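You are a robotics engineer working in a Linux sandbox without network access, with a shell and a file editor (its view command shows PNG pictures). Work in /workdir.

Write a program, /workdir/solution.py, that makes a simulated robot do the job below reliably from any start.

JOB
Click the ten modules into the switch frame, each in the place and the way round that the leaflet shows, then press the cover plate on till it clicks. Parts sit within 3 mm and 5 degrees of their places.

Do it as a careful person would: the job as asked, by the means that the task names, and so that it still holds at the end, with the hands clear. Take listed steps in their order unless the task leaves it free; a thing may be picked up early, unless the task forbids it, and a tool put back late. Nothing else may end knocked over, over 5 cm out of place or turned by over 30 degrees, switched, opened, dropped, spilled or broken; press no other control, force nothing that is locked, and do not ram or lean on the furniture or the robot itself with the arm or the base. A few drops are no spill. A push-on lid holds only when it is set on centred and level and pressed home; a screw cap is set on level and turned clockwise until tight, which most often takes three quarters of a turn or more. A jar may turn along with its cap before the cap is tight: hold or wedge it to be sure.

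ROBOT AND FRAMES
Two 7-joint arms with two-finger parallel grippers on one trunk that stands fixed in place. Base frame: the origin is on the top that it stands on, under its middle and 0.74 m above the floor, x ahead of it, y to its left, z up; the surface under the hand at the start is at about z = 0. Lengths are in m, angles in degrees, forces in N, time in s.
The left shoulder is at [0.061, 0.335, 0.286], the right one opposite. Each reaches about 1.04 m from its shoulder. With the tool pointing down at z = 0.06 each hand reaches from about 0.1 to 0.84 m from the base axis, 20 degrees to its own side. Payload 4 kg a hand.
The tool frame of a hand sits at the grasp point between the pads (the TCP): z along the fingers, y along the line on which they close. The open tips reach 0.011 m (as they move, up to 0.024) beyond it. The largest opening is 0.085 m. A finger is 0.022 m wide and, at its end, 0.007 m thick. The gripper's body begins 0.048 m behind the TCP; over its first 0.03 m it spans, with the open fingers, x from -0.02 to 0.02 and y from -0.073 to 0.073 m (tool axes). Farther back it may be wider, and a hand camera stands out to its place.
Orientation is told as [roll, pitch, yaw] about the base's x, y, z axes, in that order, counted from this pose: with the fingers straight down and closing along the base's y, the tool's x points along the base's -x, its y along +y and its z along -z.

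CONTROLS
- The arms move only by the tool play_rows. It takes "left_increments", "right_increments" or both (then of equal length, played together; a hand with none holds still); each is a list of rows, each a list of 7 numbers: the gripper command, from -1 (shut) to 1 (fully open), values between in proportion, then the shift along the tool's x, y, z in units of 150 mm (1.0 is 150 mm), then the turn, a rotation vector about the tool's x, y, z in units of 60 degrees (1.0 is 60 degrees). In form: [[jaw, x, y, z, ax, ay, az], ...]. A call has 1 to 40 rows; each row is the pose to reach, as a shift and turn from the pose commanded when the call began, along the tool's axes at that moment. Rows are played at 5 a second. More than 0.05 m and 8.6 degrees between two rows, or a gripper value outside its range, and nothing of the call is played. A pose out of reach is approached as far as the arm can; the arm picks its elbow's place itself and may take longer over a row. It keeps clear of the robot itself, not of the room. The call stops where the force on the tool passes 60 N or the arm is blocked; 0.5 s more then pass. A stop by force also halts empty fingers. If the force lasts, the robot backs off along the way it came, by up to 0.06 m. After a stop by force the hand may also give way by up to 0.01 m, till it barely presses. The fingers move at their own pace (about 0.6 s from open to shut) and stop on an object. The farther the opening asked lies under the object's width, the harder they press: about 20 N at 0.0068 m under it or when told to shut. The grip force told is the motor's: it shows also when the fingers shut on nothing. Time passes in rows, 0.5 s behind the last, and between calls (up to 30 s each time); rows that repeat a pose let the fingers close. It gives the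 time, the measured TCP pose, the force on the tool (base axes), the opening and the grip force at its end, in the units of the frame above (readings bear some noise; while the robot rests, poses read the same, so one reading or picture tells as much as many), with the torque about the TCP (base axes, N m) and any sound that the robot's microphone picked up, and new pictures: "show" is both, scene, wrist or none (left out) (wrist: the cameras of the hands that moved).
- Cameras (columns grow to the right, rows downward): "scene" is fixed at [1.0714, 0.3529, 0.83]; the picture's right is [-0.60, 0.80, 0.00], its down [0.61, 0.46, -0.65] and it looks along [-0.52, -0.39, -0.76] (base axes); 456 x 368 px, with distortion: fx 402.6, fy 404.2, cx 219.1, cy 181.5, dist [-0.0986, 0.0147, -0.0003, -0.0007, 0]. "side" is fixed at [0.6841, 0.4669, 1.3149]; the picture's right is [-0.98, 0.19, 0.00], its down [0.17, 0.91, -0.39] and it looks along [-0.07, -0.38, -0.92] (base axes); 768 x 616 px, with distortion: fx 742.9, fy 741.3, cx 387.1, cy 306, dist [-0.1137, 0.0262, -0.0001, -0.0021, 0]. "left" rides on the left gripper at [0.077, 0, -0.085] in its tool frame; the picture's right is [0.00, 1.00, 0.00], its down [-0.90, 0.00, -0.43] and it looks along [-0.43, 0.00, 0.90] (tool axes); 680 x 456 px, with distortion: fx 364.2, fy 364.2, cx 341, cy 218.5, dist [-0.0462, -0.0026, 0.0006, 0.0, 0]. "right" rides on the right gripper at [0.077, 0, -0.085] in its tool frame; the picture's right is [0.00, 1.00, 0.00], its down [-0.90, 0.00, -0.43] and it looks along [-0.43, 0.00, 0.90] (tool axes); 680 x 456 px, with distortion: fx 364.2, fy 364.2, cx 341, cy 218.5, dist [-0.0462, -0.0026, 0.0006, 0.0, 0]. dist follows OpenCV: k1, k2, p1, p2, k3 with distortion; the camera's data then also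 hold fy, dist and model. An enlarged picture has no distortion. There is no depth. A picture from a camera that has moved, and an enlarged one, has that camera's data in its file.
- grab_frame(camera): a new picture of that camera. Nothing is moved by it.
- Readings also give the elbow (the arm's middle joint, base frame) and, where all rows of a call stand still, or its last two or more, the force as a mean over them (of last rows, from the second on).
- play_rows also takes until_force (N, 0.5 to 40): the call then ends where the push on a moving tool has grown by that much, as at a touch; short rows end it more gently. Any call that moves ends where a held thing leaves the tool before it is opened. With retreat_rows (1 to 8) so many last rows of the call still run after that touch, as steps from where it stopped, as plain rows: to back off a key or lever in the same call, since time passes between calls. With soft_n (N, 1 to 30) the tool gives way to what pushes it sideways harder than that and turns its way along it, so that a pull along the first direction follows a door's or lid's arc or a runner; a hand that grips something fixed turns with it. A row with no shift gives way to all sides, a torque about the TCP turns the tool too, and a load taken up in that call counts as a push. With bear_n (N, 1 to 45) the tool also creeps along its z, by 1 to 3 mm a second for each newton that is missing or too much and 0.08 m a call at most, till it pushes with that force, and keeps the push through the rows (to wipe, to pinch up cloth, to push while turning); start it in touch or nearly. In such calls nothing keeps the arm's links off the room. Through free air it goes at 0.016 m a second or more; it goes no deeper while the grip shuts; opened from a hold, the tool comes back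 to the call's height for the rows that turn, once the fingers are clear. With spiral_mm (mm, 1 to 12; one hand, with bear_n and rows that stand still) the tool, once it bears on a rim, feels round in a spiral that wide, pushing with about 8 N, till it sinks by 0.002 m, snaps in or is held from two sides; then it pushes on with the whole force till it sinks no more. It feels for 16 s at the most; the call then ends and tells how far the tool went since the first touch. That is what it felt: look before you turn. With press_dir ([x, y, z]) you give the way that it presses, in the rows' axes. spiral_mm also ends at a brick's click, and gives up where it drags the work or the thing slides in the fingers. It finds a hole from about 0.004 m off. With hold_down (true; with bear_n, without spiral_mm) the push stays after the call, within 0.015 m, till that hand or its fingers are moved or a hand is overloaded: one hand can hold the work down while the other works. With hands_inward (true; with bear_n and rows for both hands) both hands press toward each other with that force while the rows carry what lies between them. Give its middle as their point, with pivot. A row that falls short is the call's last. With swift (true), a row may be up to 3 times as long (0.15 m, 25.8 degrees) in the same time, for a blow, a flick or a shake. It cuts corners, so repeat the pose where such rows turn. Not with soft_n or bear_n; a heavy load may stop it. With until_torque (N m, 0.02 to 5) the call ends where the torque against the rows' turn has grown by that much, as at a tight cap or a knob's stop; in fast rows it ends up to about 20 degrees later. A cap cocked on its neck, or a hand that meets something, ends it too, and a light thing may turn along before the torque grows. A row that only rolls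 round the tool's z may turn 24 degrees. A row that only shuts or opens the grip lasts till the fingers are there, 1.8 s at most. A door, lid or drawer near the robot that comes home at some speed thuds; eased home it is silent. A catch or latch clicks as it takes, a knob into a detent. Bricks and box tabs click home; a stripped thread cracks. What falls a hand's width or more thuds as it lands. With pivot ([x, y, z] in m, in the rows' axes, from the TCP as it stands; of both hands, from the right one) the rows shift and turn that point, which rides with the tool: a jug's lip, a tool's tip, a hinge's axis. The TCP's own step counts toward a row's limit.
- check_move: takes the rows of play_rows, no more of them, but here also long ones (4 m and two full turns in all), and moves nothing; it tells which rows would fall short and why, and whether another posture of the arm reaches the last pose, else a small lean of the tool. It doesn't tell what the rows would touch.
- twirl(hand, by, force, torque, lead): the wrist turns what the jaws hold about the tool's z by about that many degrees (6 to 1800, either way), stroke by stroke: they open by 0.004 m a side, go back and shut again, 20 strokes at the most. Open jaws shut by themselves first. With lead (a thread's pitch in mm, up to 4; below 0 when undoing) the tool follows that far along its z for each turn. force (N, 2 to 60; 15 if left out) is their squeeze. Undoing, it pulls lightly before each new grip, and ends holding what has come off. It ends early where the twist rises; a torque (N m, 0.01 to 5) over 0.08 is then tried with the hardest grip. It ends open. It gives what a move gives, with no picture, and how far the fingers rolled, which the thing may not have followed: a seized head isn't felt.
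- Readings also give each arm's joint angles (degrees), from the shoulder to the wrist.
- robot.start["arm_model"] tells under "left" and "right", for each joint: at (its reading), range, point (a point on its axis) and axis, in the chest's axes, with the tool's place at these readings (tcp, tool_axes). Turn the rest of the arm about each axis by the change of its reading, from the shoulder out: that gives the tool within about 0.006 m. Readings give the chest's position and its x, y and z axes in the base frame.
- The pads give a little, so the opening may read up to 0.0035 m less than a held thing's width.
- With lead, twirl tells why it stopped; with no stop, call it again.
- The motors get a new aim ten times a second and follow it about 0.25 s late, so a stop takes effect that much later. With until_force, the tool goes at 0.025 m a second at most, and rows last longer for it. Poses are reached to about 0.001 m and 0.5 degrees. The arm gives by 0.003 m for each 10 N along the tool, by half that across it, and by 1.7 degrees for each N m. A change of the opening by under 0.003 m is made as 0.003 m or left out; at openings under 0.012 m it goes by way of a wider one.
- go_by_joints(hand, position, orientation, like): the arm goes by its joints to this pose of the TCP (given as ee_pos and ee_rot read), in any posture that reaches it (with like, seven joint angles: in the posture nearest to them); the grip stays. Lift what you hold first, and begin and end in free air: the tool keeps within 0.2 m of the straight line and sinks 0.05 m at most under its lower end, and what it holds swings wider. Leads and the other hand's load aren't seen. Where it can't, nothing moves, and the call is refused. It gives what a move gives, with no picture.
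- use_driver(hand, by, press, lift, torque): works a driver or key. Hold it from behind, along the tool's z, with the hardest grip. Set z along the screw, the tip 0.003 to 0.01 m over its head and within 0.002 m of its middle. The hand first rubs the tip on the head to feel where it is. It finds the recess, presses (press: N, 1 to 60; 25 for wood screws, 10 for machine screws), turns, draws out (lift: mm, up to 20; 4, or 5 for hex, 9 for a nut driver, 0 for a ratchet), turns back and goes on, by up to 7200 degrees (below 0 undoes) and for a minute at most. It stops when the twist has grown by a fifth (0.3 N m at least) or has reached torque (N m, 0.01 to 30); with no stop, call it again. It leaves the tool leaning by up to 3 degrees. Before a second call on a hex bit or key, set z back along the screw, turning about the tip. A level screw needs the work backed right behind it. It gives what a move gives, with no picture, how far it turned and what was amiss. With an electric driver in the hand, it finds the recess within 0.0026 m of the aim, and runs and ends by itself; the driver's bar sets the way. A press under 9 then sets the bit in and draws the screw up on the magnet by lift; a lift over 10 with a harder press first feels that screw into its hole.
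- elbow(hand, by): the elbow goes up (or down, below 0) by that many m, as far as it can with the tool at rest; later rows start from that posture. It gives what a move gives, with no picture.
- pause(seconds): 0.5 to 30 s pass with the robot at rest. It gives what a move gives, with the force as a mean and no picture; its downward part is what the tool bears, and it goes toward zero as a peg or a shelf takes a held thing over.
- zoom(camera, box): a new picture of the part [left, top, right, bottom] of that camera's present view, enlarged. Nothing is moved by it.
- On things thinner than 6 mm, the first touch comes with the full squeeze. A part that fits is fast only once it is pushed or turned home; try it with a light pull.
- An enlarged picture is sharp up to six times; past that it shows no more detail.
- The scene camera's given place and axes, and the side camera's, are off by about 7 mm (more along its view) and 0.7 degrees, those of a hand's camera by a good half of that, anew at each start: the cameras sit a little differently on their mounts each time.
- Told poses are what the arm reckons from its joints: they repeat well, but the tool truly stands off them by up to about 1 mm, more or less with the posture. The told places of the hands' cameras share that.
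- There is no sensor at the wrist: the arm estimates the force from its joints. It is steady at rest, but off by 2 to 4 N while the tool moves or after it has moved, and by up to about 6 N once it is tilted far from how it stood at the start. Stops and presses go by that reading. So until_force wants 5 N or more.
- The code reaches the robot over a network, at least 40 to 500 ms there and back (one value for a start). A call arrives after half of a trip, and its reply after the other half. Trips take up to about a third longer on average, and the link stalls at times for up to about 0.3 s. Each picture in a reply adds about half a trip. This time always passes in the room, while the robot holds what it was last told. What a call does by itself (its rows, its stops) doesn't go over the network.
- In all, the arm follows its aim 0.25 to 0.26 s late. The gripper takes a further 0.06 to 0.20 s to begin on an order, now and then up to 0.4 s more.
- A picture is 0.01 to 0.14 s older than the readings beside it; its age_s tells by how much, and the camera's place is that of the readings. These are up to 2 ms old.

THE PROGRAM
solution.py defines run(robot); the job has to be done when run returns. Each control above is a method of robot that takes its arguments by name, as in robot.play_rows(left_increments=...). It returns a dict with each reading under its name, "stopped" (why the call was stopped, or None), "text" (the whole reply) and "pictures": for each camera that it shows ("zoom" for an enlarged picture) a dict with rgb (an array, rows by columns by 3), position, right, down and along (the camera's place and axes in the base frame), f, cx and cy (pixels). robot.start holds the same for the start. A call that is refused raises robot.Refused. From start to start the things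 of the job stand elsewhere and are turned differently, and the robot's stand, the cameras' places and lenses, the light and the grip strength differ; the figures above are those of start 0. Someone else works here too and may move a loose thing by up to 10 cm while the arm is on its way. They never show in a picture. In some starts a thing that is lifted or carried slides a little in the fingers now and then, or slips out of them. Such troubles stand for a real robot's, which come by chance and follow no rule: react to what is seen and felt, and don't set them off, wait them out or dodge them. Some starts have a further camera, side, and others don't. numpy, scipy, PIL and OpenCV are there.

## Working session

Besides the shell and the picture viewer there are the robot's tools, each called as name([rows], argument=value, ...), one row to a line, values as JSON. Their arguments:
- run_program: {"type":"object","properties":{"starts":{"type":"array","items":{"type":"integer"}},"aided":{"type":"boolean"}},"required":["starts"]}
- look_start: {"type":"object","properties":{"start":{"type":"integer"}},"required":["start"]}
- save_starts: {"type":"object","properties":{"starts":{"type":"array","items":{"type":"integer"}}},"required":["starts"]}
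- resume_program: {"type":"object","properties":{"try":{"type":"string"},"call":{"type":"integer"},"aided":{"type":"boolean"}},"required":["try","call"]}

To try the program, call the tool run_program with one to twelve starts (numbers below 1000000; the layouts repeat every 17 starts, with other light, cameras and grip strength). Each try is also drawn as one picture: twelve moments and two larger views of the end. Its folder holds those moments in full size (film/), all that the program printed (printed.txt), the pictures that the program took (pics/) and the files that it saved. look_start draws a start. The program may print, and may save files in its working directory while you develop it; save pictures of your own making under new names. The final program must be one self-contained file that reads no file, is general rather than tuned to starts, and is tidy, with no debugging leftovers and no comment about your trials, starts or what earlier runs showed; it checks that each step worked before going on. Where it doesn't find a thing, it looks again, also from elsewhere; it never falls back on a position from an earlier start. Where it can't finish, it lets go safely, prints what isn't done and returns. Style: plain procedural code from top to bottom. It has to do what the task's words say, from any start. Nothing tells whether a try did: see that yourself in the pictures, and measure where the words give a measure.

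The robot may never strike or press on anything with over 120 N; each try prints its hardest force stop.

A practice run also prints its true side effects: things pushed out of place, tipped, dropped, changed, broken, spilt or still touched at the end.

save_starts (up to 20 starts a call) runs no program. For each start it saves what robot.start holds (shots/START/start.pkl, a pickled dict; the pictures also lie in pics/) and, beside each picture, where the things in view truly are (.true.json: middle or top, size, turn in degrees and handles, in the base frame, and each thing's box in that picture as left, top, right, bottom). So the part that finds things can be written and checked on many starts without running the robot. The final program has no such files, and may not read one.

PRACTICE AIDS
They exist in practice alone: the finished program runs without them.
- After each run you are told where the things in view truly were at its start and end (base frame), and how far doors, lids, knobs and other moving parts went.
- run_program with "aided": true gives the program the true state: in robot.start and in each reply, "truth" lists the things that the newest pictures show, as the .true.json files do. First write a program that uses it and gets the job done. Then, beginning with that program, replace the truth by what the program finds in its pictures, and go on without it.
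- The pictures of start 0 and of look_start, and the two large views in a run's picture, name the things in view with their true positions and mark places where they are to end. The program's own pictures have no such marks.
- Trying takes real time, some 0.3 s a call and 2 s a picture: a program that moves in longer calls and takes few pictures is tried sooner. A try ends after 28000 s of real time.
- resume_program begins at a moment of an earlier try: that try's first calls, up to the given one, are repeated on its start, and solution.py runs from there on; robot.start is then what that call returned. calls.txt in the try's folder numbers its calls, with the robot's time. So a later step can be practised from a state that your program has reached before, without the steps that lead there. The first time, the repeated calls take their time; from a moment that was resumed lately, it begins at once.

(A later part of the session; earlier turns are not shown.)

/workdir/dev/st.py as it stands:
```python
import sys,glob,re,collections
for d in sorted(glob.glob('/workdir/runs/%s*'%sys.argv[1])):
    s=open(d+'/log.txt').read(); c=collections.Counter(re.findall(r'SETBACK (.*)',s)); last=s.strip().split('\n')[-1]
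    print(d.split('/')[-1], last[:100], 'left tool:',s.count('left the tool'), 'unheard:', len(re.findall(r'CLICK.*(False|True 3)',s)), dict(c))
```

run_program(starts=[102,205,308,411,514,617,720,823,926,1029,1132,1235])

```text
start 102: the program ran to its end; ended at 1081 s after 591 calls; force stops 0; side effects: none; picture: runs/027_start102/film.png
truly, at the start (base frame, m): light switch middle [0.473, 0.016, 0.011], turned -56.0 degrees; light switch middle [0.421, 0.175, 0.011], turned 51.0 degrees; fan regulator middle [0.649, -0.101, 0.022], turned -8.0 degrees; light switch middle [0.278, 0.123, 0.011], turned -32.0 degrees; light switch middle [0.671, -0.198, 0.011], turned -153.0 degrees; power switch middle [0.264, -0.028, 0.011], turned 156.0 degrees; indicator module middle [0.572, -0.186, 0.011], turned 115.0 degrees; socket module middle [0.799, 0.147, 0.016], turned 34.0 degrees; blank module middle [0.458, -0.158, 0.01], turned 66.0 degrees; charger module middle [0.386, -0.086, 0.01], turned -154.0 degrees; cover plate middle [0.858, -0.045, 0.022], turned -171.0 degrees; leaflet middle [0.62, -0.347, 0.133], turned -180.0 degrees
truly, at the end (base frame, m): light switch middle [0.676, -0.014, 0.044], turned 180.0 degrees; light switch middle [0.586, -0.014, 0.044], turned 180.0 degrees; fan regulator middle [0.62, -0.014, 0.048], turned 180.0 degrees; light switch middle [0.564, -0.014, 0.044], turned -180.0 degrees; light switch middle [0.654, -0.014, 0.044], turned 180.0 degrees; power switch middle [0.676, 0.058, 0.044], turned 180.0 degrees; indicator module middle [0.654, 0.058, 0.043], turned -180.0 degrees; socket module middle [0.62, 0.058, 0.042], turned 180.0 degrees; blank module middle [0.586, 0.058, 0.042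], turned 180.0 degrees; charger module middle [0.564, 0.058, 0.042], turned 180.0 degrees; cover plate middle [0.62, 0.022, 0.052], turned 180.0 degrees; insulating tape roll middle [0.16, -0.378, 0.009], turned -180.0 degrees

start 205: the program ran to its end; ended at 977 s after 554 calls; force stops 0; side effects: none; picture: runs/027_start205/film.png
truly, at the start (base frame, m): light switch middle [0.351, -0.309, 0.011], turned 90.0 degrees; light switch middle [0.436, -0.047, 0.011], turned 14.0 degrees; fan regulator middle [0.589, -0.113, 0.022], turned 34.0 degrees; light switch middle [0.545, 0.143, 0.011], turned -135.0 degrees; light switch middle [0.134, -0.069, 0.011], turned 142.0 degrees; power switch middle [0.41, -0.149, 0.011], turned -154.0 degrees; indicator module middle [0.269, 0.141, 0.011], turned -168.0 degrees; socket module middle [0.815, 0.023, 0.016], turned 92.0 degrees; blank module middle [0.346, -0.152, 0.01], turned -170.0 degrees; charger module middle [0.495, -0.107, 0.01], turned 0.0 degrees; cover plate middle [0.907, -0.131, 0.022], turned -164.0 degrees; leaflet middle [0.679, -0.345, 0.133], turned -178.0 degrees; insulating tape roll middle [0.16, -0.378, 0.009], turned -180.0 degrees
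truly, at the end (base frame, m): light switch middle [0.564, -0.014, 0.044], turned -180.0 degrees; light switch middle [0.654, -0.014, 0.044], turned -180.0 degrees; fan regulator middle [0.62, -0.014, 0.048], turned -180.0 degrees; light switch middle [0.676, -0.014, 0.044], turned -180.0 degrees; light switch middle [0.586, -0.014, 0.044], turned 180.0 degrees; power switch middle [0.676, 0.058, 0.044], turned -180.0 degrees; indicator module middle [0.654, 0.058, 0.043], turned -180.0 degrees; socket module middle [0.62, 0.058, 0.042], turned -180.0 degrees; blank module middle [0.586, 0.058, 0.042], turned -180.0 degrees; charger module middle [0.564, 0.058, 0.042], turned -180.0 degrees; cover plate middle [0.62, 0.022, 0.052], turned -180.0 degrees; insulating tape roll middle [0.16, -0.378, 0.009], turned -180.0 degrees

start 308: the program ran to its end; ended at 1071 s after 544 calls; force stops 0; side effects: none; picture: runs/027_start308/film.png
truly, at the start (base frame, m): light switch middle [0.384, 0.143, 0.011], turned 63.0 degrees; light switch middle [0.399, -0.101, 0.011], turned 10.0 degrees; fan regulator middle [0.455, 0.173, 0.022], turned 106.0 degrees; light switch middle [0.146, -0.131, 0.011], turned -139.0 degrees; light switch middle [0.682, -0.11, 0.011], turned -79.0 degrees; power switch middle [0.245, 0.003, 0.011], turned -173.0 degrees; indicator module middle [0.264, 0.101, 0.011], turned 0.0 degrees; socket module middle [0.868, 0.074, 0.016], turned -7.0 degrees; blank module middle [0.535, -0.135, 0.01], turned 25.0 degrees; charger module middle [0.462, -0.025, 0.01], turned -79.0 degrees; cover plate middle [0.865, -0.094, 0.022], turned -174.0 degrees; leaflet middle [0.572, -0.309, 0.133], turned -179.0 degrees
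truly, at the end (base frame, m): light switch middle [0.586, -0.014, 0.044], turned -180.0 degrees; light switch middle [0.654, -0.014, 0.044], turned -180.0 degrees; fan regulator middle [0.62, -0.014, 0.048], turned -180.0 degrees; light switch middle [0.564, -0.014, 0.044], turned -180.0 degrees; light switch middle [0.676, -0.014, 0.044], turned -180.0 degrees; power switch middle [0.676, 0.058, 0.044], turned -180.0 degrees; indicator module middle [0.654, 0.058, 0.043], turned -180.0 degrees; socket module middle [0.62, 0.058, 0.042], turned -180.0 degrees; blank module middle [0.586, 0.058, 0.042], turned -180.0 degrees; charger module middle [0.564, 0.058, 0.042], turned -180.0 degrees; cover plate middle [0.62, 0.022, 0.052], turned -180.0 degrees; insulating tape roll middle [0.16, -0.378, 0.009], turned -180.0 degrees; leaflet middle [0.572, -0.309, 0.133], turned -179.0 degrees

start 411: the program ran to its end; ended at 1078 s after 573 calls; force stops 0; side effects: none; picture: runs/027_start411/film.png
truly, at the start (base frame, m): light switch middle [0.345, -0.23, 0.011], turned 88.0 degrees; light switch middle [0.33, 0.159, 0.011], turned -122.0 degrees; fan regulator middle [0.319, -0.131, 0.022], turned 82.0 degrees; light switch middle [0.707, -0.143, 0.011], turned -17.0 degrees; light switch middle [0.638, -0.154, 0.011], turned -149.0 degrees; power switch middle [0.146, 0.044, 0.011], turned -120.0 degrees; indicator module middle [0.403, 0.164, 0.011], turned -160.0 degrees; socket module middle [0.75, 0.136, 0.016], turned 46.0 degrees; blank module middle [0.42, -0.013, 0.01], turned 77.0 degrees; charger module middle [0.486, 0.214, 0.01], turned -125.0 degrees; cover plate middle [0.894, -0.085, 0.022], turned -175.0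 degrees; leaflet middle [0.631, -0.352, 0.133], turned -179.0 degrees; insulating tape roll middle [0.16, -0.378, 0.009], turned -180.0 degrees
truly, at the end (base frame, m): light switch middle [0.564, -0.014, 0.044], turned 180.0 degrees; light switch middle [0.676, -0.014, 0.044], turned -180.0 degrees; fan regulator middle [0.62, -0.014, 0.048], turned 180.0 degrees; light switch middle [0.654, -0.014, 0.044], turned 180.0 degrees; light switch middle [0.586, -0.014, 0.044], turned 180.0 degrees; power switch middle [0.676, 0.058, 0.044], turned -180.0 degrees; indicator module middle [0.654, 0.058, 0.043], turned -180.0 degrees; socket module middle [0.62, 0.058, 0.042], turned -180.0 degrees; blank module middle [0.586, 0.058, 0.042], turned 180.0 degrees; charger module middle [0.564, 0.058, 0.042], turned 180.0 degrees; cover plate middle [0.62, 0.022, 0.052], turned -180.0 degrees; insulating tape roll middle [0.16, -0.378, 0.009], turned -180.0 degrees

start 514: the program ran to its end; ended at 1122 s after 581 calls; force stops 0; side effects: none; picture: runs/027_start514/film.png
truly, at the start (base frame, m): light switch middle [0.779, -0.133, 0.011], turned 28.0 degrees; light switch middle [0.4, -0.333, 0.011], turned 44.0 degrees; fan regulator middle [0.188, -0.092, 0.022], turned 127.0 degrees; light switch middle [0.219, 0.002, 0.011], turned -88.0 degrees; light switch middle [0.429, -0.072, 0.011], turned 72.0 degrees; power switch middle [0.286, 0.082, 0.011], turned 5.0 degrees; indicator module middle [0.34, -0.14, 0.011], turned -48.0 degrees; socket module middle [0.758, 0.196, 0.016], turned 132.0 degrees; blank module middle [0.503, -0.183, 0.01], turned 15.0 degrees; charger module middle [0.456, 0.155, 0.01], turned 19.0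 degrees; cover plate middle [0.93, 0.014, 0.022], turned 173.0 degrees; leaflet middle [0.659, -0.347, 0.133], turned 180.0 degrees; insulating tape roll middle [0.16, -0.378, 0.009], turned -180.0 degrees
truly, at the end (base frame, m): light switch middle [0.654, -0.014, 0.044], turned 180.0 degrees; light switch middle [0.564, -0.014, 0.044], turned 180.0 degrees; fan regulator middle [0.62, -0.014, 0.048], turned 180.0 degrees; light switch middle [0.586, -0.014, 0.044], turned 180.0 degrees; light switch middle [0.676, -0.014, 0.044], turned 180.0 degrees; power switch middle [0.676, 0.058, 0.044], turned -180.0 degrees; indicator module middle [0.654, 0.058, 0.043], turned -180.0 degrees; socket module middle [0.62, 0.058, 0.042], turned -180.0 degrees; blank module middle [0.586, 0.058, 0.042], turned -180.0 degrees; charger module middle [0.564, 0.058, 0.042], turned -180.0 degrees; cover plate middle [0.62, 0.022, 0.052], turned -180.0 degrees; insulating tape roll middle [0.16, -0.378, 0.009], turned -180.0 degrees

start 617: the program ran to its end; ended at 1180 s after 603 calls; force stops 0; side effects: none; picture: runs/027_start617/film.png
truly, at the start (base frame, m): light switch middle [0.647, -0.2, 0.011], turned 83.0 degrees; light switch middle [0.575, 0.202, 0.011], turned -109.0 degrees; fan regulator middle [0.242, -0.028, 0.022], turned 24.0 degrees; light switch middle [0.226, -0.207, 0.011], turned 150.0 degrees; light switch middle [0.472, -0.206, 0.011], turned -60.0 degrees; power switch middle [0.612, -0.135, 0.011], turned 99.0 degrees; indicator module middle [0.309, -0.239, 0.011], turned -22.0 degrees; socket module middle [0.788, 0.103, 0.016], turned 41.0 degrees; blank module middle [0.472, 0.008, 0.01], turned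 -100.0 degrees; charger module middle [0.349, 0.037, 0.01], turned 80.0 degrees; cover plate middle [0.85, -0.107, 0.022], turned 146.0 degrees; leaflet middle [0.593, -0.348, 0.133], turned -179.0 degrees; insulating tape roll middle [0.16, -0.378, 0.009], turned -180.0 degrees
truly, at the end (base frame, m): light switch middle [0.586, -0.014, 0.044], turned 180.0 degrees; light switch middle [0.676, -0.014, 0.044], turned 180.0 degrees; fan regulator middle [0.62, -0.014, 0.048], turned 180.0 degrees; light switch middle [0.564, -0.014, 0.044], turned 180.0 degrees; light switch middle [0.654, -0.014, 0.044], turned 180.0 degrees; power switch middle [0.676, 0.058, 0.044], turned 180.0 degrees; indicator module middle [0.654, 0.058, 0.043], turned -180.0 degrees; socket module middle [0.62, 0.058, 0.042], turned -180.0 degrees; blank module middle [0.586, 0.058, 0.042], turned -180.0 degrees; charger module middle [0.564, 0.058, 0.042], turned 180.0 degrees; cover plate middle [0.62, 0.022, 0.052], turned -180.0 degrees; insulating tape roll middle [0.16, -0.378, 0.009], turned -180.0 degrees; leaflet middle [0.593, -0.348, 0.133], turned -179.0 degrees

start 720: the program ran to its end; ended at 1049 s after 570 calls; force stops 0; side effects: none; picture: runs/027_start720/film.png
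truly, at the start (base frame, m): light switch middle [0.334, -0.274, 0.011], turned -79.0 degrees; light switch middle [0.308, -0.166, 0.011], turned -104.0 degrees; fan regulator middle [0.491, -0.095, 0.022], turned 4.0 degrees; light switch middle [0.399, -0.124, 0.011], turned -18.0 degrees; light switch middle [0.5, 0.194, 0.011], turned 143.0 degrees; power switch middle [0.225, 0.127, 0.011], turned 11.0 degrees; indicator module middle [0.486, -0.166, 0.011], turned 52.0 degrees; socket module middle [0.708, -0.117, 0.016], turned 64.0 degrees; blank module middle [0.572, 0.136, 0.01], turned -118.0 degrees; charger module middle [0.29, 0.083, 0.01], turned -37.0 degrees; cover plate middle [0.863, -0.092, 0.022], turned -171.0 degrees; leaflet middle [0.62, -0.346, 0.133], turned -180.0 degrees; insulating tape roll middle [0.16, -0.378, 0.009], turned -180.0 degrees
truly, at the end (base frame, m): light switch middle [0.564, -0.014, 0.044], turned 180.0 degrees; light switch middle [0.586, -0.014, 0.044], turned -180.0 degrees; fan regulator middle [0.62, -0.014, 0.048], turned -180.0 degrees; light switch middle [0.654, -0.014, 0.044], turned -180.0 degrees; light switch middle [0.676, -0.014, 0.044], turned -180.0 degrees; power switch middle [0.676, 0.058, 0.044], turned -180.0 degrees; indicator module middle [0.654, 0.058, 0.043], turned -180.0 degrees; socket module middle [0.62, 0.058, 0.042], turned -180.0 degrees; blank module middle [0.586, 0.058, 0.042], turned 180.0 degrees; charger module middle [0.564, 0.058, 0.042], turned -180.0 degrees; cover plate middle [0.62, 0.022, 0.052], turned -180.0 degrees; insulating tape roll middle [0.16, -0.378, 0.009], turned -180.0 degrees

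start 823: the program ran to its end; ended at 1374 s after 685 calls; force stops 0; side effects: none; picture: runs/027_start823/film.png
truly, at the start (base frame, m): light switch middle [0.707, -0.158, 0.011], turned 82.0 degrees; light switch middle [0.239, 0.095, 0.011], turned -61.0 degrees; fan regulator middle [0.469, 0.036, 0.022], turned 52.0 degrees; light switch middle [0.627, -0.176, 0.011], turned 37.0 degrees; light switch middle [0.303, 0.024, 0.011], turned -97.0 degrees; power switch middle [0.386, -0.103, 0.011], turned -97.0 degrees; indicator module middle [0.46, -0.148, 0.011], turned -109.0 degrees; socket module middle [0.762, 0.109, 0.016], turned -65.0 degrees; blank module middle [0.561, -0.093, 0.01], turned -116.0 degrees; charger module middle [0.47, -0.055, 0.01], turned 54.0 degrees; cover plate middle [0.891, -0.095, 0.022], turned 168.0 degrees; leaflet middle [0.579, -0.341, 0.133], turned 179.0 degrees; insulating tape roll middle [0.16, -0.378, 0.009], turned -180.0 degrees
truly, at the end (base frame, m): light switch middle [0.654, -0.014, 0.044], turned -180.0 degrees; light switch middle [0.564, -0.014, 0.044], turned -180.0 degrees; fan regulator middle [0.62, -0.014, 0.048], turned -180.0 degrees; light switch middle [0.586, -0.014, 0.044], turned -180.0 degrees; light switch middle [0.676, -0.014, 0.044], turned -180.0 degrees; power switch middle [0.676, 0.058, 0.044], turned -180.0 degrees; indicator module middle [0.654, 0.058, 0.043], turned -180.0 degrees; socket module middle [0.62, 0.058, 0.042], turned -180.0 degrees; blank module middle [0.586, 0.058, 0.042], turned 0.0 degrees; charger module middle [0.564, 0.058, 0.042], turned -180.0 degrees; cover plate middle [0.62, 0.022, 0.052], turned -180.0 degrees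; insulating tape roll middle [0.16, -0.378, 0.009], turned -180.0 degrees; leaflet middle [0.579, -0.341, 0.133], turned 179.0 degrees

start 926: the program ran to its end; ended at 1044 s after 585 calls; force stops 0; side effects: none; picture: runs/027_start926/film.png
truly, at the start (base frame, m): light switch middle [0.447, 0.227, 0.011], turned 90.0 degrees; light switch middle [0.245, -0.078, 0.011], turned 159.0 degrees; fan regulator middle [0.455, -0.02, 0.022], turned -98.0 degrees; light switch middle [0.579, -0.086, 0.011], turned -88.0 degrees; light switch middle [0.686, -0.119, 0.011], turned 179.0 degrees; power switch middle [0.34, -0.121, 0.011], turned -55.0 degrees; indicator module middle [0.497, -0.135, 0.011], turned -162.0 degrees; socket module middle [0.816, 0.059, 0.016], turned 124.0 degrees; blank module middle [0.588, -0.19, 0.01], turned 51.0 degrees; charger module middle [0.289, 0.075, 0.01], turned 81.0 degrees; cover plate middle [0.919, -0.118, 0.022], turned 149.0 degrees; leaflet middle [0.616, -0.347, 0.133], turned -179.0 degrees
truly, at the end (base frame, m): light switch middle [0.586, -0.014, 0.044], turned -180.0 degrees; light switch middle [0.564, -0.014, 0.044], turned -180.0 degrees; fan regulator middle [0.62, -0.014, 0.048], turned -180.0 degrees; light switch middle [0.654, -0.014, 0.044], turned -180.0 degrees; light switch middle [0.676, -0.014, 0.044], turned -180.0 degrees; power switch middle [0.676, 0.058, 0.044], turned -180.0 degrees; indicator module middle [0.654, 0.058, 0.043], turned -180.0 degrees; socket module middle [0.62, 0.058, 0.042], turned -180.0 degrees; blank module middle [0.586, 0.058, 0.042], turned -180.0 degrees; charger module middle [0.564, 0.058, 0.042], turned -180.0 degrees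; cover plate middle [0.62, 0.022, 0.052], turned 180.0 degrees; insulating tape roll middle [0.16, -0.378, 0.009], turned -180.0 degrees

start 1029: the program ran to its end; ended at 4123 s after 2083 calls; force stops 0; side effects: none; picture: runs/027_start1029/film.png
truly, at the start (base frame, m): light switch middle [0.664, -0.121, 0.011], turned -173.0 degrees; light switch middle [0.151, -0.068, 0.011], turned 130.0 degrees; fan regulator middle [0.405, 0.127, 0.022], turned -171.0 degrees; light switch middle [0.516, -0.193, 0.011], turned -135.0 degrees; light switch middle [0.426, -0.04, 0.011], turned -143.0 degrees; power switch middle [0.396, 0.033, 0.011], turned -75.0 degrees; indicator module middle [0.537, -0.117, 0.011], turned 22.0 degrees; socket module middle [0.795, 0.121, 0.016], turned 76.0 degrees; blank module middle [0.296, -0.23, 0.01], turned 31.0 degrees; charger module middle [0.291, -0.088, 0.01], turned -85.0 degrees; cover plate middle [0.824, -0.069, 0.022], turned -178.0 degrees; leaflet middle [0.627, -0.342, 0.133], turned -179.0 degrees; insulating tape roll middle [0.16, -0.378, 0.009], turned -180.0 degrees
truly, at the end (base frame, m): light switch middle [0.676, -0.014, 0.044], turned -180.0 degrees; light switch middle [0.564, -0.014, 0.044], turned -180.0 degrees; fan regulator middle [0.62, -0.014, 0.048], turned -180.0 degrees; light switch middle [0.586, -0.014, 0.044], turned -180.0 degrees; light switch middle [0.654, -0.014, 0.044], turned 180.0 degrees; power switch middle [0.676, 0.058, 0.044], turned 180.0 degrees; indicator module middle [0.654, 0.058, 0.043], turned -180.0 degrees; socket module middle [0.62, 0.058, 0.042], turned -180.0 degrees; blank module middle [0.586, 0.058, 0.042], turned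 -180.0 degrees; charger module middle [0.564, 0.058, 0.042], turned -180.0 degrees; cover plate middle [0.62, 0.022, 0.052], turned -180.0 degrees; insulating tape roll middle [0.16, -0.378, 0.009], turned -180.0 degrees

start 1132: the program ran to its end; ended at 1057 s after 588 calls; force stops 0; side effects: none; picture: runs/027_start1132/film.png
truly, at the start (base frame, m): light switch middle [0.342, -0.199, 0.011], turned 107.0 degrees; light switch middle [0.187, -0.136, 0.011], turned -157.0 degrees; fan regulator middle [0.308, 0.023, 0.022], turned 113.0 degrees; light switch middle [0.15, 0.003, 0.011], turned -125.0 degrees; light switch middle [0.472, -0.088, 0.011], turned -59.0 degrees; power switch middle [0.33, -0.079, 0.011], turned 94.0 degrees; indicator module middle [0.407, 0.015, 0.011], turned 138.0 degrees; socket module middle [0.581, -0.136, 0.016], turned -134.0 degrees; blank module middle [0.452, -0.176, 0.01], turned 19.0 degrees; charger module middle [0.274, -0.167, 0.01], turned -75.0 degrees; cover plate middle [0.876, -0.05, 0.022], turned -153.0 degrees; leaflet middle [0.62, -0.347, 0.133], turned -180.0 degrees; insulating tape roll middle [0.16, -0.378, 0.009], turned -180.0 degrees
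truly, at the end (base frame, m): light switch middle [0.654, -0.014, 0.044], turned 180.0 degrees; light switch middle [0.564, -0.014, 0.044], turned 180.0 degrees; fan regulator middle [0.62, -0.014, 0.048], turned 180.0 degrees; light switch middle [0.586, -0.014, 0.044], turned 180.0 degrees; light switch middle [0.676, -0.014, 0.044], turned -180.0 degrees; power switch middle [0.676, 0.058, 0.044], turned -180.0 degrees; indicator module middle [0.654, 0.058, 0.043], turned -180.0 degrees; socket module middle [0.62, 0.058, 0.042], turned 180.0 degrees; blank module middle [0.586, 0.058, 0.042], turned -180.0 degrees; charger module middle [0.564, 0.058, 0.042], turned -180.0 degrees; cover plate middle [0.62, 0.022, 0.052], turned -180.0 degrees; insulating tape roll middle [0.16, -0.378, 0.009], turned -180.0 degrees

start 1235: the program ran to its end; ended at 1293 s after 684 calls; force stops 0; side effects: none; picture: runs/027_start1235/film.png
truly, at the start (base frame, m): light switch middle [0.341, -0.142, 0.011], turned 146.0 degrees; light switch middle [0.342, 0.168, 0.011], turned 57.0 degrees; fan regulator middle [0.176, 0.12, 0.022], turned -139.0 degrees; light switch middle [0.333, -0.216, 0.011], turned -156.0 degrees; light switch middle [0.572, 0.211, 0.011], turned 85.0 degrees; power switch middle [0.309, -0.077, 0.011], turned 82.0 degrees; indicator module middle [0.421, -0.068, 0.011], turned -63.0 degrees; socket module middle [0.767, 0.143, 0.016], turned 19.0 degrees; blank module middle [0.429, -0.216, 0.01], turned 156.0 degrees; charger module middle [0.609, -0.106, 0.01], turned -12.0 degrees; cover plate middle [0.869, -0.094, 0.022], turned -159.0 degrees; leaflet middle [0.72, -0.34, 0.133], turned -180.0 degrees
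truly, at the end (base frame, m): light switch middle [0.586, -0.014, 0.044], turned 180.0 degrees; light switch middle [0.564, -0.014, 0.044], turned 180.0 degrees; fan regulator middle [0.62, -0.014, 0.048], turned -180.0 degrees; light switch middle [0.654, -0.014, 0.044], turned -180.0 degrees; light switch middle [0.676, -0.014, 0.044], turned -180.0 degrees; power switch middle [0.676, 0.058, 0.044], turned -180.0 degrees; indicator module middle [0.654, 0.058, 0.043], turned 180.0 degrees; socket module middle [0.62, 0.058, 0.042], turned 180.0 degrees; blank module middle [0.586, 0.058, 0.042], turned 180.0 degrees; charger module middle [0.564, 0.058, 0.042], turned 180.0 degrees; cover plate middle [0.62, 0.022, 0.052], turned -180.0 degrees; insulating tape roll middle [0.16, -0.378, 0.009], turned -180.0 degrees
```

```bash
cd /workdir; python3 dev/st.py 027; grep -nE "blank|SETBACK|left the tool" runs/027_start823/log.txt | cut -c1-200; grep -nE "DRAG|SETBACK|MISSED|PARTS|left the tool|CLICK|heard" runs/027_start1029/log.txt | cut -c1-150 | head -120
```

```text
027_start102 [591 1081s] END 0 wall 879 cpu 79 left tool: 0 unheard: 0 {}
027_start1029 [2083 4122s] END 0 wall 3126 cpu 416 left tool: 4 unheard: 0 {'the part has slipped out of the fingers': 1, 'the part is not between the fingers': 17, 'the hand met something': 1, 'the arm was stopped on its way': 1}
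027_start1132 [587 1057s] END 0 wall 913 cpu 65 left tool: 0 unheard: 0 {'the part is not between the fingers': 1}
027_start1235 [684 1293s] END 0 wall 1151 cpu 100 left tool: 2 unheard: 0 {'the part has slipped out of the fingers': 2, 'the module does not enter its slot': 1}
027_start205 [553 977s] END 0 wall 825 cpu 68 left tool: 0 unheard: 0 {}
027_start308 [544 1070s] END 0 wall 890 cpu 58 left tool: 0 unheard: 0 {}
027_start411 [573 1078s] END 0 wall 908 cpu 69 left tool: 1 unheard: 0 {'the part has slipped out of the fingers': 1}
027_start514 [581 1122s] END 0 wall 950 cpu 62 left tool: 0 unheard: 0 {'the part is not between the fingers': 1}
027_start617 [600 1180s] END 0 wall 948 cpu 79 left tool: 0 unheard: 0 {}
027_start720 [569 1049s] END 0 wall 917 cpu 71 left tool: 0 unheard: 0 {}
027_start823 [685 1373s] END 0 wall 1150 cpu 113 left tool: 1 unheard: 0 {'the part has slipped out of the fingers': 1}
027_start926 [584 1044s] END 0 wall 869 cpu 68 left tool: 0 unheard: 0 {}
125:[116 272s] again blank/upright (541.2 192.3 0.6 | -119.8 0.0) judged [(1.0, 0.8), (1.0, 0.8)]
424:[396 820s] plan_fit blank/upright (541.2 192.3 0.6 | -119.8 0.0) (1, 3) ('left tilt 0 w 44.6 gap 59.6 cost 0.8', array([ 24.,  47.,  -7.,  68.,   5.,  65., -31.]))
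427:[399 824s] again blank/upright (541.8 191.0 0.7 | -119.9 0.1) judged [(1.0, 0.8), (1.0, 0.8)]
431:[403 832s] play_rows stopped in row 5 (left hand): the held thing left the tool; the commanded pose is now the  []
435:[405 836s] next_step SETBACK the part has slipped out of the fingers
575:[571 1170s] again blank/upright (620.4 219.3 0.2 | -89.7 0.1) judged [(0.92, 0.8), (0.92, 0.8)]
576:[571 1170s] plan_fit blank/upright (620.4 219.3 0.2 | -89.7 0.1) (1, 3) ('left tilt 0 w 44.6 gap 59.6 cost 0.9', array([ 24.,  47.,  -7.,  68.,   5.,  65., -31.]))
580:[575 1175s] again blank/upright (620.4 219.5 0.6 | -89.7 0.1) judged [(1.0, 0.8), (1.0, 0.8)]
599:[594 1205s] seat blank True [0.2 0.  2.4] 0.2 sup 0.98 of 44 blank
603:[597 1208s] seat blank True [0.2 0.1 2.4] 0.2 sup 0.98 of 44 blank
611:[603 1222s] CLICK blank (1, 3) True 1
60:[60 159s] PARTS 10 True []
72:[71 181s] go_by_joints stopped (right hand): the held thing left the tool; the commanded pose is now the measured []
74:[71 181s] next_step SETBACK the part has slipped out of the fingers
113:[148 318s] PARTS 10 True [(array([ 0.158, -0.378]), array([0.034, 0.034]))]
124:[157 351s] next_step SETBACK the part is not between the fingers
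159:[229 481s] PARTS 10 True [(array([ 0.14 , -0.378]), array([0.026, 0.012])), (array([ 0.18 , -0.368]), array([0.014, 0.033]))]
170:[238 515s] next_step SETBACK the part is not between the fingers
204:[307 635s] PARTS 10 True [(array([ 0.158, -0.378]), array([0.034, 0.034]))]
271:[370 763s] play_rows None ['heard: snap']
275:[372 767s] CLICK light switch (0, 0) True 1
340:[438 900s] play_rows None ['heard: snap']
344:[440 904s] CLICK light switch (0, 1) True 1
374:[471 961s] play_rows stopped in row 4 (left hand): the held thing left the tool; the commanded pose is now the  []
376:[471 961s] next_step SETBACK the hand met something
413:[546 1096s] PARTS 10 True [(array([ 0.158, -0.378]), array([0.034, 0.034]))]
420:[552 1118s] play_rows None ['heard: snap']
424:[554 1121s] CLICK light switch (0, 3) True 1
551:[681 1365s] play_rows None ['heard: snap']
555:[683 1369s] CLICK light switch (0, 4) True 1
566:[693 1391s] next_step SETBACK the part is not between the fingers
600:[765 1545s] PARTS 10 True [(array([ 0.161, -0.376]), array([0.034, 0.035]))]
607:[771 1575s] play_rows stopped in row 1 (right hand): the held thing left the tool; the commanded pose is now the []
610:[772 1576s] next_step SETBACK the part is not between the fingers
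648:[849 1712s] PARTS 10 True [(array([ 0.158, -0.378]), array([0.034, 0.034]))]
659:[858 1745s] next_step SETBACK the part is not between the fingers
685:[917 1848s] PARTS 10 True [(array([ 0.158, -0.376]), array([0.036, 0.034]))]
694:[924 1874s] next_step SETBACK the part is not between the fingers
729:[995 2005s] PARTS 10 True [(array([ 0.16 , -0.375]), array([0.035, 0.034]))]
738:[1002 2030s] next_step SETBACK the part is not between the fingers
768:[1070 2163s] PARTS 10 True [(array([ 0.16 , -0.378]), array([0.034, 0.036]))]
779:[1079 2196s] next_step SETBACK the part is not between the fingers
819:[1158 2328s] PARTS 10 True [(array([ 0.158, -0.378]), array([0.034, 0.034]))]
830:[1167 2360s] next_step SETBACK the part is not between the fingers
856:[1226 2446s] PARTS 10 True [(array([ 0.161, -0.374]), array([0.034, 0.035]))]
865:[1233 2472s] next_step SETBACK the part is not between the fingers
895:[1300 2607s] PARTS 10 True [(array([ 0.16 , -0.378]), array([0.034, 0.036]))]
906:[1309 2641s] next_step SETBACK the part is not between the fingers
945:[1385 2792s] PARTS 10 True [(array([0.046, 0.074]), array([0.014, 0.018])), (array([ 0.161, -0.376]), array([0.034, 0.035]))]
956:[1395 2828s] next_step SETBACK the part is not between the fingers
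984:[1457 2941s] PARTS 10 True [(array([ 0.158, -0.374]), array([0.038, 0.034]))]
993:[1464 2969s] next_step SETBACK the part is not between the fingers
1022:[1528 3075s] PARTS 10 True [(array([ 0.158, -0.378]), array([0.034, 0.034]))]
1033:[1538 3109s] next_step SETBACK the part is not between the fingers
1063:[1603 3229s] PARTS 10 True [(array([ 0.158, -0.376]), array([0.036, 0.034]))]
1072:[1610 3259s] next_step SETBACK the part is not between the fingers
1098:[1670 3369s] PARTS 10 True [(array([ 0.161, -0.374]), array([0.034, 0.036]))]
1107:[1677 3399s] next_step SETBACK the part is not between the fingers
1134:[1738 3506s] PARTS 10 True [(array([ 0.16 , -0.373]), array([0.034, 0.035]))]
1143:[1745 3536s] next_step SETBACK the part is not between the fingers
1176:[1813 3654s] PARTS 10 True [(array([ 0.158, -0.376]), array([0.036, 0.034]))]
1221:[1855 3735s] play_rows None ['heard: snap']
1225:[1857 3739s] CLICK fan regulator (0, 2) True 1
1238:[1869 3766s] go_by_joints stopped (right hand): the held thing left the tool; the commanded pose is now the measured []
1239:[1869 3766s] travel SETBACK the arm was stopped on its way
1244:[1873 3774s] PARTS 10 True [(array([ 0.158, -0.376]), array([0.036, 0.034]))]
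1274:[1901 3815s] play_rows None ['heard: snap']
1278:[1903 3819s] CLICK charger (1, 4) True 1
1307:[1930 3864s] play_rows None ['heard: snap']
1311:[1932 3867s] CLICK power switch (1, 0) True 1
1342:[1961 3911s] play_rows None ['heard: snap']
1346:[1963 3914s] CLICK blank (1, 3) True 1
1375:[1991 3958s] play_rows None ['heard: snap']
1379:[1993 3961s] CLICK indicator (1, 1) True 1
1431:[2044 4055s] play_rows None ['heard: snap']
1435:[2046 4059s] CLICK socket (1, 2) True 1
1470:[2079 4114s] play_rows None ['heard: snap']
1474:[2081 4117s] CLICK cover front True 1
```

```bash
cd /workdir; sed -n '61,75p;108,124p' runs/027_start1029/log.txt | cut -c1-210; echo ....; grep -nE -B11 "not between" runs/027_start1029/log.txt | grep -E "plan_|again|'gap': 0,|until_force" | cut -c1-200 | tail -64; sed -n '1174,1200p' runs/027_start1029/log.txt | cut -c1-200; ls runs/027_start1029 | grep -E "^v(14|15)[0-9]_"
```

```text
[61 164s]  travel right (360.6 142.7 131.6 | -20.0 18.5) q [ 72.  43.   7.  80.  16.  57. -95.] dq 1.5
[62 164s] again fan regulator/upright2 (404.1 127.3 1.3 | -171.4 0.0) judged [(1.0, 0.8), (1.0, 0.8)]
[62 164s] plan_fit fan regulator/upright2 (404.1 127.3 1.3 | -171.4 0.0) (0, 2) ('right tilt 0 w 44.6 gap 59.6 cost 0.8', array([ 27.,  54.,  -6.,  52.,   5.,  73., -32.]))
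[63 165s]  slide {'gap': 0.0596, 'rest': 0} False z 131.4 F [3.1, -0.5, 0.9] gap 0.06
[64 169s]  travel right (404.1 127.3 106.7 | 8.6 0.0) q [ 49.  46.  -7.  75.   6.  59. -48.] dq 0.3
[65 169s] again fan regulator/upright2 (404.7 127.1 1.5 | -171.4 0.0) judged [(1.0, 0.8), (1.0, 0.8)]
[66 170s]  slide {'rest': 1} [-0.  -0.2 -0.8] z 81.0 F [1.9, 2.6, 1.1] gap 0.06
[67 173s]  slide {'step': 0.005, 'until_force': 10} [-0.1  0.   0.5] z 47.3 F [2.8, 0.9, 1.1] gap 0.06
[68 175s]  slide {'gap': 0, 'rest': 0} False z 47.6 F [2.8, 0.5, 1.6] gap 0.0445
[69 177s]  slide {'step': 0.012, 'rest': 0} [-0.4  0.6  0.1] z 107.7 F [0.4, 2.2, 1.2] gap 0.0445
[69 177s]  vias 1
[71 181s] go_by_joints stopped (right hand): the held thing left the tool; the commanded pose is now the measured []
[71 181s]  travel right (619.9 -14.0 132.5 | -0.4 0.2) q [ 27.  54.  -6.  52.   5.  73. -32.] dq 1.8
[71 181s] next_step SETBACK the part has slipped out of the fingers
[71 181s] recovered None
[119 298s]  travel left (630.5 9.0 226.0 | 100.0 6.5) q [  33.   50.   18.   45.  -20.   83. -120.] dq 0.5
[129 308s]  travel left (629.8 -17.3 228.4 | -20.0 5.5) q [ 34.  51.   6.  43.  -4.  81. -10.] dq 1.7
[139 318s]  travel left (608.4 -30.5 226.0 | -160.0 6.5) q [ 34.  50.  -6.  44.  10.  83. 121.] dq 2.1
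[148 318s] stray [636.0, -20.0, 55.0] 1 None/upright2 (620.0 -6.7 42.1 | -0.2 30.6) 0.91 8.5s
[148 318s] note_seat fan regulator/upright2 (620.0 -6.7 42.1 | 179.8 30.6) None
[148 318s] PARTS 10 True [(array([ 0.158, -0.378]), array([0.034, 0.034]))]
[148 318s] plan_move fan regulator/upright2 (620.0 -6.7 42.1 | 179.8 30.6) ('right tilt 0 w 44.6 gap 59.6 cost 6.1', '->', 'upright', '(368.0 136.0 0.0 | -120.0 0.0)')
[149 335s]  travel left (269.8 429.9 376.0 | -99.7 0.0) q [ -9. -12.  13. 104.   3.  88. 121.] dq 1.4
[150 336s]  slide {'gap': 0.0596, 'rest': 0} False z 376.0 F [-0.4, 0.4, 2.5] gap 0.0604
[150 336s]  vias 1
[152 344s]  travel right (619.8 -61.9 135.3 | -0.3 30.6) q [ 15.  47.   7.  76. -42.  58.  13.] dq 0.4
[153 344s] again fan regulator/upright2 (620.5 -7.9 42.0 | 180.0 30.9) judged [(1.0, 0.3), (1.0, 0.3)]
[154 345s]  slide {'rest': 1} [ 0.3 -0.1 -0.3] z 113.2 F [0.2, 0.9, 0.9] gap 0.06
[155 348s]  slide {'step': 0.005, 'until_force': 10} [0.2 0.4 0.7] z 84.2 F [-0.2, 0.5, 1.9] gap 0.06
[156 349s]  slide {'gap': 0, 'rest': 0} False z 88.2 F [-1.0, -0.7, 6.1] gap 0.0255
[157 351s]  slide {'gap': 0.0596, 'rest': 0} False z 88.1 F [-1.6, 1.5, 1.4] gap 0.06
[157 351s] next_step SETBACK the part is not between the fingers
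....
160-[229 481s] plan_move fan regulator/upright2 (620.0 -6.5 42.0 | 179.9 31.3) ('right tilt 0 w 44.6 gap 59.6 cost 7.4', '->', 'upright', '(416.0 -148.0 0.0 | 180.0 0.0)')
165-[234 507s] again fan regulator/upright2 (620.3 -8.0 41.9 | 179.8 30.9) judged [(1.0, 0.3), (1.0, 0.3)]
167-[236 511s]  slide {'step': 0.005, 'until_force': 10} [0.  0.1 0.1] z 83.5 F [1.0, 0.9, 2.6] gap 0.0597
168-[237 513s]  slide {'gap': 0, 'rest': 0} False z 88.4 F [-1.1, -1.6, 7.5] gap 0.0255
556-[683 1369s] plan_move fan regulator/upright2 (620.2 -6.3 41.5 | 179.8 31.1) ('right tilt 0 w 44.6 gap 59.6 cost 12.7', '->', 'upright', '(316.0 108.0 0.0 | -60.0 0.0)')
561-[689 1383s] again fan regulator/upright2 (620.0 -7.7 42.0 | -180.0 30.7) judged [(0.96, 0.3), (0.95, 0.3)]
563-[691 1388s]  slide {'step': 0.005, 'until_force': 10} [ 0.1  0.7 -0.3] z 83.3 F [1.1, 0.8, 2.4] gap 0.0597
564-[692 1389s]  slide {'gap': 0, 'rest': 0} False z 89.0 F [-0.3, 0.9, 8.0] gap 0.0361
601-[765 1545s] plan_move fan regulator/upright2 (619.8 -6.9 41.4 | 179.3 30.7) ('right tilt 0 w 44.6 gap 59.6 cost 6.6', '->', 'upright', '(412.0 92.0 0.0 | -150.0 0.0)')
604-[768 1568s] again fan regulator/upright2 (620.4 -8.1 41.9 | 180.0 30.9) judged [(0.91, 0.29), (0.9, 0.29)]
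606-[770 1572s]  slide {'step': 0.005, 'until_force': 10} [-0.5  0.6  0.2] z 83.6 F [1.0, 1.9, 2.8] gap 0.0597
608-[771 1575s]  slide {'gap': 0, 'rest': 0} False z 88.1 F [0.7, 0.9, 2.0] gap 0.0255
649-[849 1712s] plan_move fan regulator/upright2 (620.2 -7.0 41.4 | 179.8 30.2) ('right tilt 0 w 44.6 gap 59.6 cost 15.4', '->', 'upright', '(412.0 92.0 0.0 | -150.0 0.0)')
654-[854 1737s] again fan regulator/upright2 (620.7 -8.1 41.9 | 179.9 30.7) judged [(0.97, 0.3), (0.97, 0.3)]
656-[856 1742s]  slide {'step': 0.005, 'until_force': 10} [0.2 0.2 0.2] z 83.7 F [0.9, 2.9, 2.5] gap 0.06
657-[857 1744s]  slide {'gap': 0, 'rest': 0} False z 88.1 F [0.3, 0.1, 8.1] gap 0.0255
686-[917 1848s] plan_move fan regulator/upright2 (620.1 -6.7 41.5 | 179.9 30.8) ('right tilt 0 w 44.6 gap 59.6 cost 11.2', '->', 'upright', '(412.0 92.0 0.0 | -90.0 0.0)')
689-[920 1866s] again fan regulator/upright2 (620.1 -7.6 41.9 | 179.9 30.7) judged [(0.95, 0.3), (0.95, 0.3)]
691-[922 1870s]  slide {'step': 0.005, 'until_force': 10} [-0.3 -0.1  0.2] z 83.7 F [-0.1, 3.2, -0.6] gap 0.06
692-[923 1872s]  slide {'gap': 0, 'rest': 0} False z 88.4 F [-1.8, 0.9, 6.6] gap 0.0255
730-[995 2005s] plan_move fan regulator/upright2 (620.2 -5.8 41.8 | 180.0 31.6) ('right tilt 0 w 44.6 gap 59.6 cost 9.9', '->', 'upright', '(412.0 92.0 0.0 | -90.0 0.0)')
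733-[998 2022s] again fan regulator/upright2 (620.1 -6.7 42.5 | 179.9 31.5) judged [(0.95, 0.3), (0.95, 0.3)]
735-[1000 2027s]  slide {'step': 0.005, 'until_force': 10} [ 0.2 -0.1  0.1] z 83.8 F [0.1, 0.4, 1.4] gap 0.0597
736-[1001 2028s]  slide {'gap': 0, 'rest': 0} False z 88.0 F [0.3, -1.7, 6.4] gap 0.0255
769-[1070 2163s] plan_move fan regulator/upright2 (620.3 -6.1 42.0 | 179.8 31.2) ('right tilt 0 w 44.6 gap 59.6 cost 32.6', '->', 'upright', '(412.0 92.0 0.0 | -150.0 0.0)')
774-[1075 2188s] again fan regulator/upright2 (620.5 -7.3 42.3 | 179.8 31.1) judged [(0.99, 0.3), (0.99, 0.3)]
776-[1077 2192s]  slide {'step': 0.005, 'until_force': 10} [-0.4 -0.1 -0. ] z 83.7 F [0.2, 0.8, 1.1] gap 0.0597
777-[1078 2194s]  slide {'gap': 0, 'rest': 0} False z 87.8 F [-2.0, -2.4, 6.4] gap 0.0255
820-[1158 2328s] plan_move fan regulator/upright2 (620.0 -6.7 41.7 | 180.0 30.7) ('right tilt 0 w 44.6 gap 59.6 cost 22.9', '->', 'upright', '(412.0 92.0 0.0 | -150.0 0.0)')
825-[1163 2352s] again fan regulator/upright2 (620.5 -8.0 42.0 | 179.9 30.8) judged [(0.97, 0.29), (0.97, 0.29)]
827-[1165 2357s]  slide {'step': 0.005, 'until_force': 10} [ 0.3 -0.   0.1] z 83.6 F [-0.3, 1.7, 1.8] gap 0.0597
828-[1166 2358s]  slide {'gap': 0, 'rest': 0} False z 88.4 F [-1.7, -0.1, 7.7] gap 0.0258
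857-[1226 2446s] plan_move fan regulator/upright2 (620.6 -6.9 41.4 | 179.6 30.4) ('right tilt 0 w 44.6 gap 59.6 cost 39.1', '->', 'upright', '(412.0 92.0 0.0 | -90.0 0.0)')
860-[1229 2464s] again fan regulator/upright2 (620.0 -7.8 42.0 | 179.9 30.5) judged [(0.96, 0.29), (0.95, 0.29)]
862-[1231 2468s]  slide {'step': 0.005, 'until_force': 10} [ 0.1 -0.5  0.2] z 83.9 F [-0.5, -0.4, 2.0] gap 0.06
863-[1232 2470s]  slide {'gap': 0, 'rest': 0} False z 88.2 F [0.4, -2.4, 6.3] gap 0.0255
896-[1300 2607s] plan_move fan regulator/upright2 (620.0 -7.0 41.8 | -180.0 30.3) ('right tilt 0 w 44.6 gap 59.6 cost 13.5', '->', 'upright', '(412.0 92.0 0.0 | -150.0 0.0)')
901-[1305 2633s] again fan regulator/upright2 (620.6 -7.9 42.0 | 179.9 30.6) judged [(0.95, 0.29), (0.95, 0.29)]
903-[1307 2637s]  slide {'step': 0.005, 'until_force': 10} [0.5 0.4 0.4] z 84.0 F [0.0, 1.1, 0.9] gap 0.0597
904-[1308 2639s]  slide {'gap': 0, 'rest': 0} False z 88.0 F [-0.5, -1.6, 5.3] gap 0.0255
946-[1385 2792s] plan_move fan regulator/upright2 (622.0 -6.3 42.9 | 179.2 31.5) ('right tilt 0 w 44.6 gap 59.6 cost 20.7', '->', 'upright', '(412.0 92.0 0.0 | -150.0 0.0)')
951-[1391 2820s] again fan regulator/upright2 (621.1 -8.1 42.2 | 179.5 30.7) judged [(0.96, 0.3), (0.96, 0.3)]
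953-[1393 2824s]  slide {'step': 0.005, 'until_force': 10} [0.  0.1 0.5] z 84.2 F [-0.4, 0.5, 1.8] gap 0.0597
954-[1394 2826s]  slide {'gap': 0, 'rest': 0} False z 89.3 F [-2.3, -0.6, 7.8] gap 0.0258
985-[1457 2941s] plan_move fan regulator/upright2 (620.3 -6.3 41.7 | 179.6 31.3) ('right tilt 0 w 44.6 gap 59.6 cost 41.5', '->', 'upright', '(412.0 92.0 0.0 | -150.0 0.0)')
988-[1460 2962s] again fan regulator/upright2 (620.8 -7.3 42.1 | 179.9 31.3) judged [(0.97, 0.3), (0.97, 0.3)]
990-[1462 2966s]  slide {'step': 0.005, 'until_force': 10} [-0.4  0.3 -0.3] z 83.1 F [0.7, 1.3, 2.7] gap 0.06
991-[1463 2968s]  slide {'gap': 0, 'rest': 0} False z 86.2 F [-1.1, -1.8, 7.1] gap 0.0365
1023-[1528 3075s] plan_move fan regulator/upright2 (620.4 -6.3 42.1 | 179.9 31.9) ('right tilt 0 w 44.6 gap 59.6 cost 43.9', '->', 'upright', '(332.0 108.0 0.0 | -120.0 0.0)')
1028-[1534 3101s] again fan regulator/upright2 (620.8 -7.6 42.3 | 179.8 31.3) judged [(0.95, 0.29), (0.95, 0.29)]
1030-[1536 3106s]  slide {'step': 0.005, 'until_force': 10} [ 0.2  0.5 -0.1] z 83.6 F [1.8, 1.6, 0.9] gap 0.06
1031-[1537 3107s]  slide {'gap': 0, 'rest': 0} False z 88.3 F [-0.7, -1.1, 5.9] gap 0.0255
1064-[1603 3229s] plan_move fan regulator/upright2 (620.7 -6.9 41.6 | 179.7 30.7) ('right tilt 0 w 44.6 gap 59.6 cost 5.6', '->', 'upright', '(412.0 92.0 0.0 | -150.0 0.0)')
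1067-[1606 3251s] again fan regulator/upright2 (620.5 -8.0 41.9 | 179.9 30.8) judged [(0.9, 0.28), (0.9, 0.28)]
1069-[1608 3255s]  slide {'step': 0.005, 'until_force': 10} [ 0.3 -0.1  0.4] z 83.8 F [-0.8, 1.4, 1.5] gap 0.0597
1070-[1609 3257s]  slide {'gap': 0, 'rest': 0} False z 88.0 F [-0.5, -1.9, 6.2] gap 0.0255
1099-[1670 3369s] plan_move fan regulator/upright2 (620.5 -7.0 41.5 | 179.9 30.5) ('right tilt 0 w 44.6 gap 59.6 cost 9.6', '->', 'upright', '(412.0 92.0 0.0 | -150.0 0.0)')
1102-[1673 3392s] again fan regulator/upright2 (620.7 -8.0 42.0 | 179.8 30.5) judged [(0.92, 0.28), (0.92, 0.28)]
1104-[1675 3396s]  slide {'step': 0.005, 'until_force': 10} [ 0.9 -0.3  0.3] z 83.9 F [0.7, 1.2, 1.9] gap 0.0597
1105-[1676 3398s]  slide {'gap': 0, 'rest': 0} False z 88.4 F [0.5, -0.3, 7.2] gap 0.0255
1135-[1738 3506s] plan_move fan regulator/upright2 (620.4 -6.8 41.0 | 179.7 30.5) ('right tilt 0 w 44.6 gap 59.6 cost 14.9', '->', 'upright', '(412.0 92.0 0.0 | -150.0 0.0)')
1138-[1741 3528s] again fan regulator/upright2 (620.6 -8.0 42.0 | 179.9 30.7) judged [(0.91, 0.28), (0.91, 0.28)]
1140-[1743 3533s]  slide {'step': 0.005, 'until_force': 10} [-0.4  0.6  0.1] z 83.6 F [0.0, 0.3, 1.9] gap 0.0597
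1141-[1744 3535s]  slide {'gap': 0, 'rest': 0} False z 88.3 F [-1.9, -2.2, 7.8] gap 0.0255
[1813 3654s] stray [636.0, -32.0, 55.0] 1 None/upright2 (620.8 -6.1 41.2 | 0.4 32.1) 0.89 7.7s
[1813 3654s] note_seat fan regulator/upright2 (620.8 -6.1 41.2 | -179.6 32.1) None
[1813 3654s] PARTS 10 True [(array([ 0.158, -0.376]), array([0.036, 0.034]))]
[1813 3654s] plan_move fan regulator/upright2 (620.8 -6.1 41.2 | -179.6 32.1) ('left tilt 10 w 44.5 gap 59.5 cost 6.1', '->', 'upright', '(540.0 196.0 0.0 | 180.0 0.0)')
[1814 3669s]  slide {'gap': 0.0595, 'rest': 0} False z 226.4 F [-0.3, -1.2, 0.0] gap 0.0593
[1815 3673s]  travel left (619.8 -5.6 146.3 | -89.7 10.0) q [ 30.  51.   6.  58. -15.  67.  69.] dq 2.1
[1816 3673s] again fan regulator/upright2 (620.5 -5.2 42.6 | 179.8 32.4) judged [(0.99, 0.26), (0.99, 0.25)]
[1817 3675s]  slide {'rest': 1} [ 0.  -0.2 -0.1] z 122.9 F [-1.0, -2.1, 0.8] gap 0.0593
[1818 3677s]  slide {'step': 0.005, 'until_force': 10} [0.1 0.6 0.3] z 88.8 F [-0.6, -3.4, 0.4] gap 0.0593
[1819 3679s]  slide {'gap': 0, 'rest': 0} False z 89.2 F [-0.2, -2.4, 2.8] gap 0.0445
[1820 3681s]  slide {'step': 0.012, 'rest': 0} [ 0.3 -0.1 -0.9] z 148.3 F [-0.4, -0.9, 0.4] gap 0.0445
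[1820 3681s]  vias 1
[1822 3686s]  travel left (539.6 212.7 104.6 | -90.4 42.1) q [-15.  45.  -7.  98. -46.  56. 132.] dq 1.1
[1823 3686s] held: slip [-0.8 -0.2  1.6] [-0.1 -0.6  0.1] True like 1.00 sup 1.00 gap 0.0445 9
[1824 3687s]  slide {'rest': 1} [ 0.1 -0.1 -0.5] z 90.7 F [-0.2, -2.0, 1.3] gap 0.0445
[1825 3690s]  slide {'step': 0.005, 'until_force': 8} [-0.3 -0.   1.6] z 46.8 F [-1.1, -0.6, 2.6] gap 0.0445
[1826 3692s]  slide {'gap': 0.0595, 'rest': 0} False z 45.0 F [-0.2, -1.1, 1.3] gap 0.0597
[1827 3694s]  slide {'step': 0.012, 'rest': 1} [-0.1 -0.1  0.2] z 89.2 F [-3.1, -1.4, 0.5] gap 0.0597
[1827 3694s] plan_fit fan regulator/upright2 (539.7 196.0 0.0 | 180.0 0.0) (0, 2) ('left tilt 0 w 44.6 gap 59.6 cost 1.3', array([ 30.,  57.,  -6.,  47.,   5.,  76., 146.]))
[1828 3695s]  slide {'gap': 0.0596, 'rest': 0} False z 89.0 F [-2.9, -1.2, 0.6] gap 0.0597
[1828 3695s]  vias 1
[1830 3700s]  travel left (539.7 196.0 105.3 | 180.0 0.0) q [  1.  40. -23.  92.  19.  52. 149.] dq 0.9
[1831 3700s] again fan regulator/upright2 (539.9 194.0 1.4 | -179.9 0.0) judged [(1.0, 0.8), (1.0, 0.8)]
[1832 3702s]  slide {'rest': 1} [-1.4 -0.1 -0.3] z 81.5 F [-0.3, 0.7, 2.5] gap 0.0597
[1833 3704s]  slide {'step': 0.005, 'until_force': 10} [0.2 0.7 0. ] z 46.8 F [0.6, -1.7, -0.3] gap 0.0597
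[1834 3706s]  slide {'gap': 0, 'rest': 0} False z 46.8 F [0.7, -1.5, -0.2] gap 0.0445
[1835 3708s]  slide {'step': 0.012, 'rest': 0} [ 0.7 -0.5  0.6] z 107.4 F [0.2, 0.2, -2.2] gap 0.0445
v148_46_stray.jpg
v148_47_stray.jpg
v148_48_stray.jpg
v153_49_again.jpg
```

```bash
cd /workdir; python3 - <<'EOF'
import cv2, numpy as np
ims=[cv2.imread('runs/027_start1029/'+f) for f in ('v148_46_stray.jpg','v148_47_stray.jpg','v148_48_stray.jpg','v153_49_again.jpg')]
ims=[cv2.resize(i,(680,456)) for i in ims]
cv2.imwrite('view/a1029.png',np.vstack([np.hstack(ims[:2]),np.hstack(ims[2:])]))
EOF
```

```text
(no output)
```

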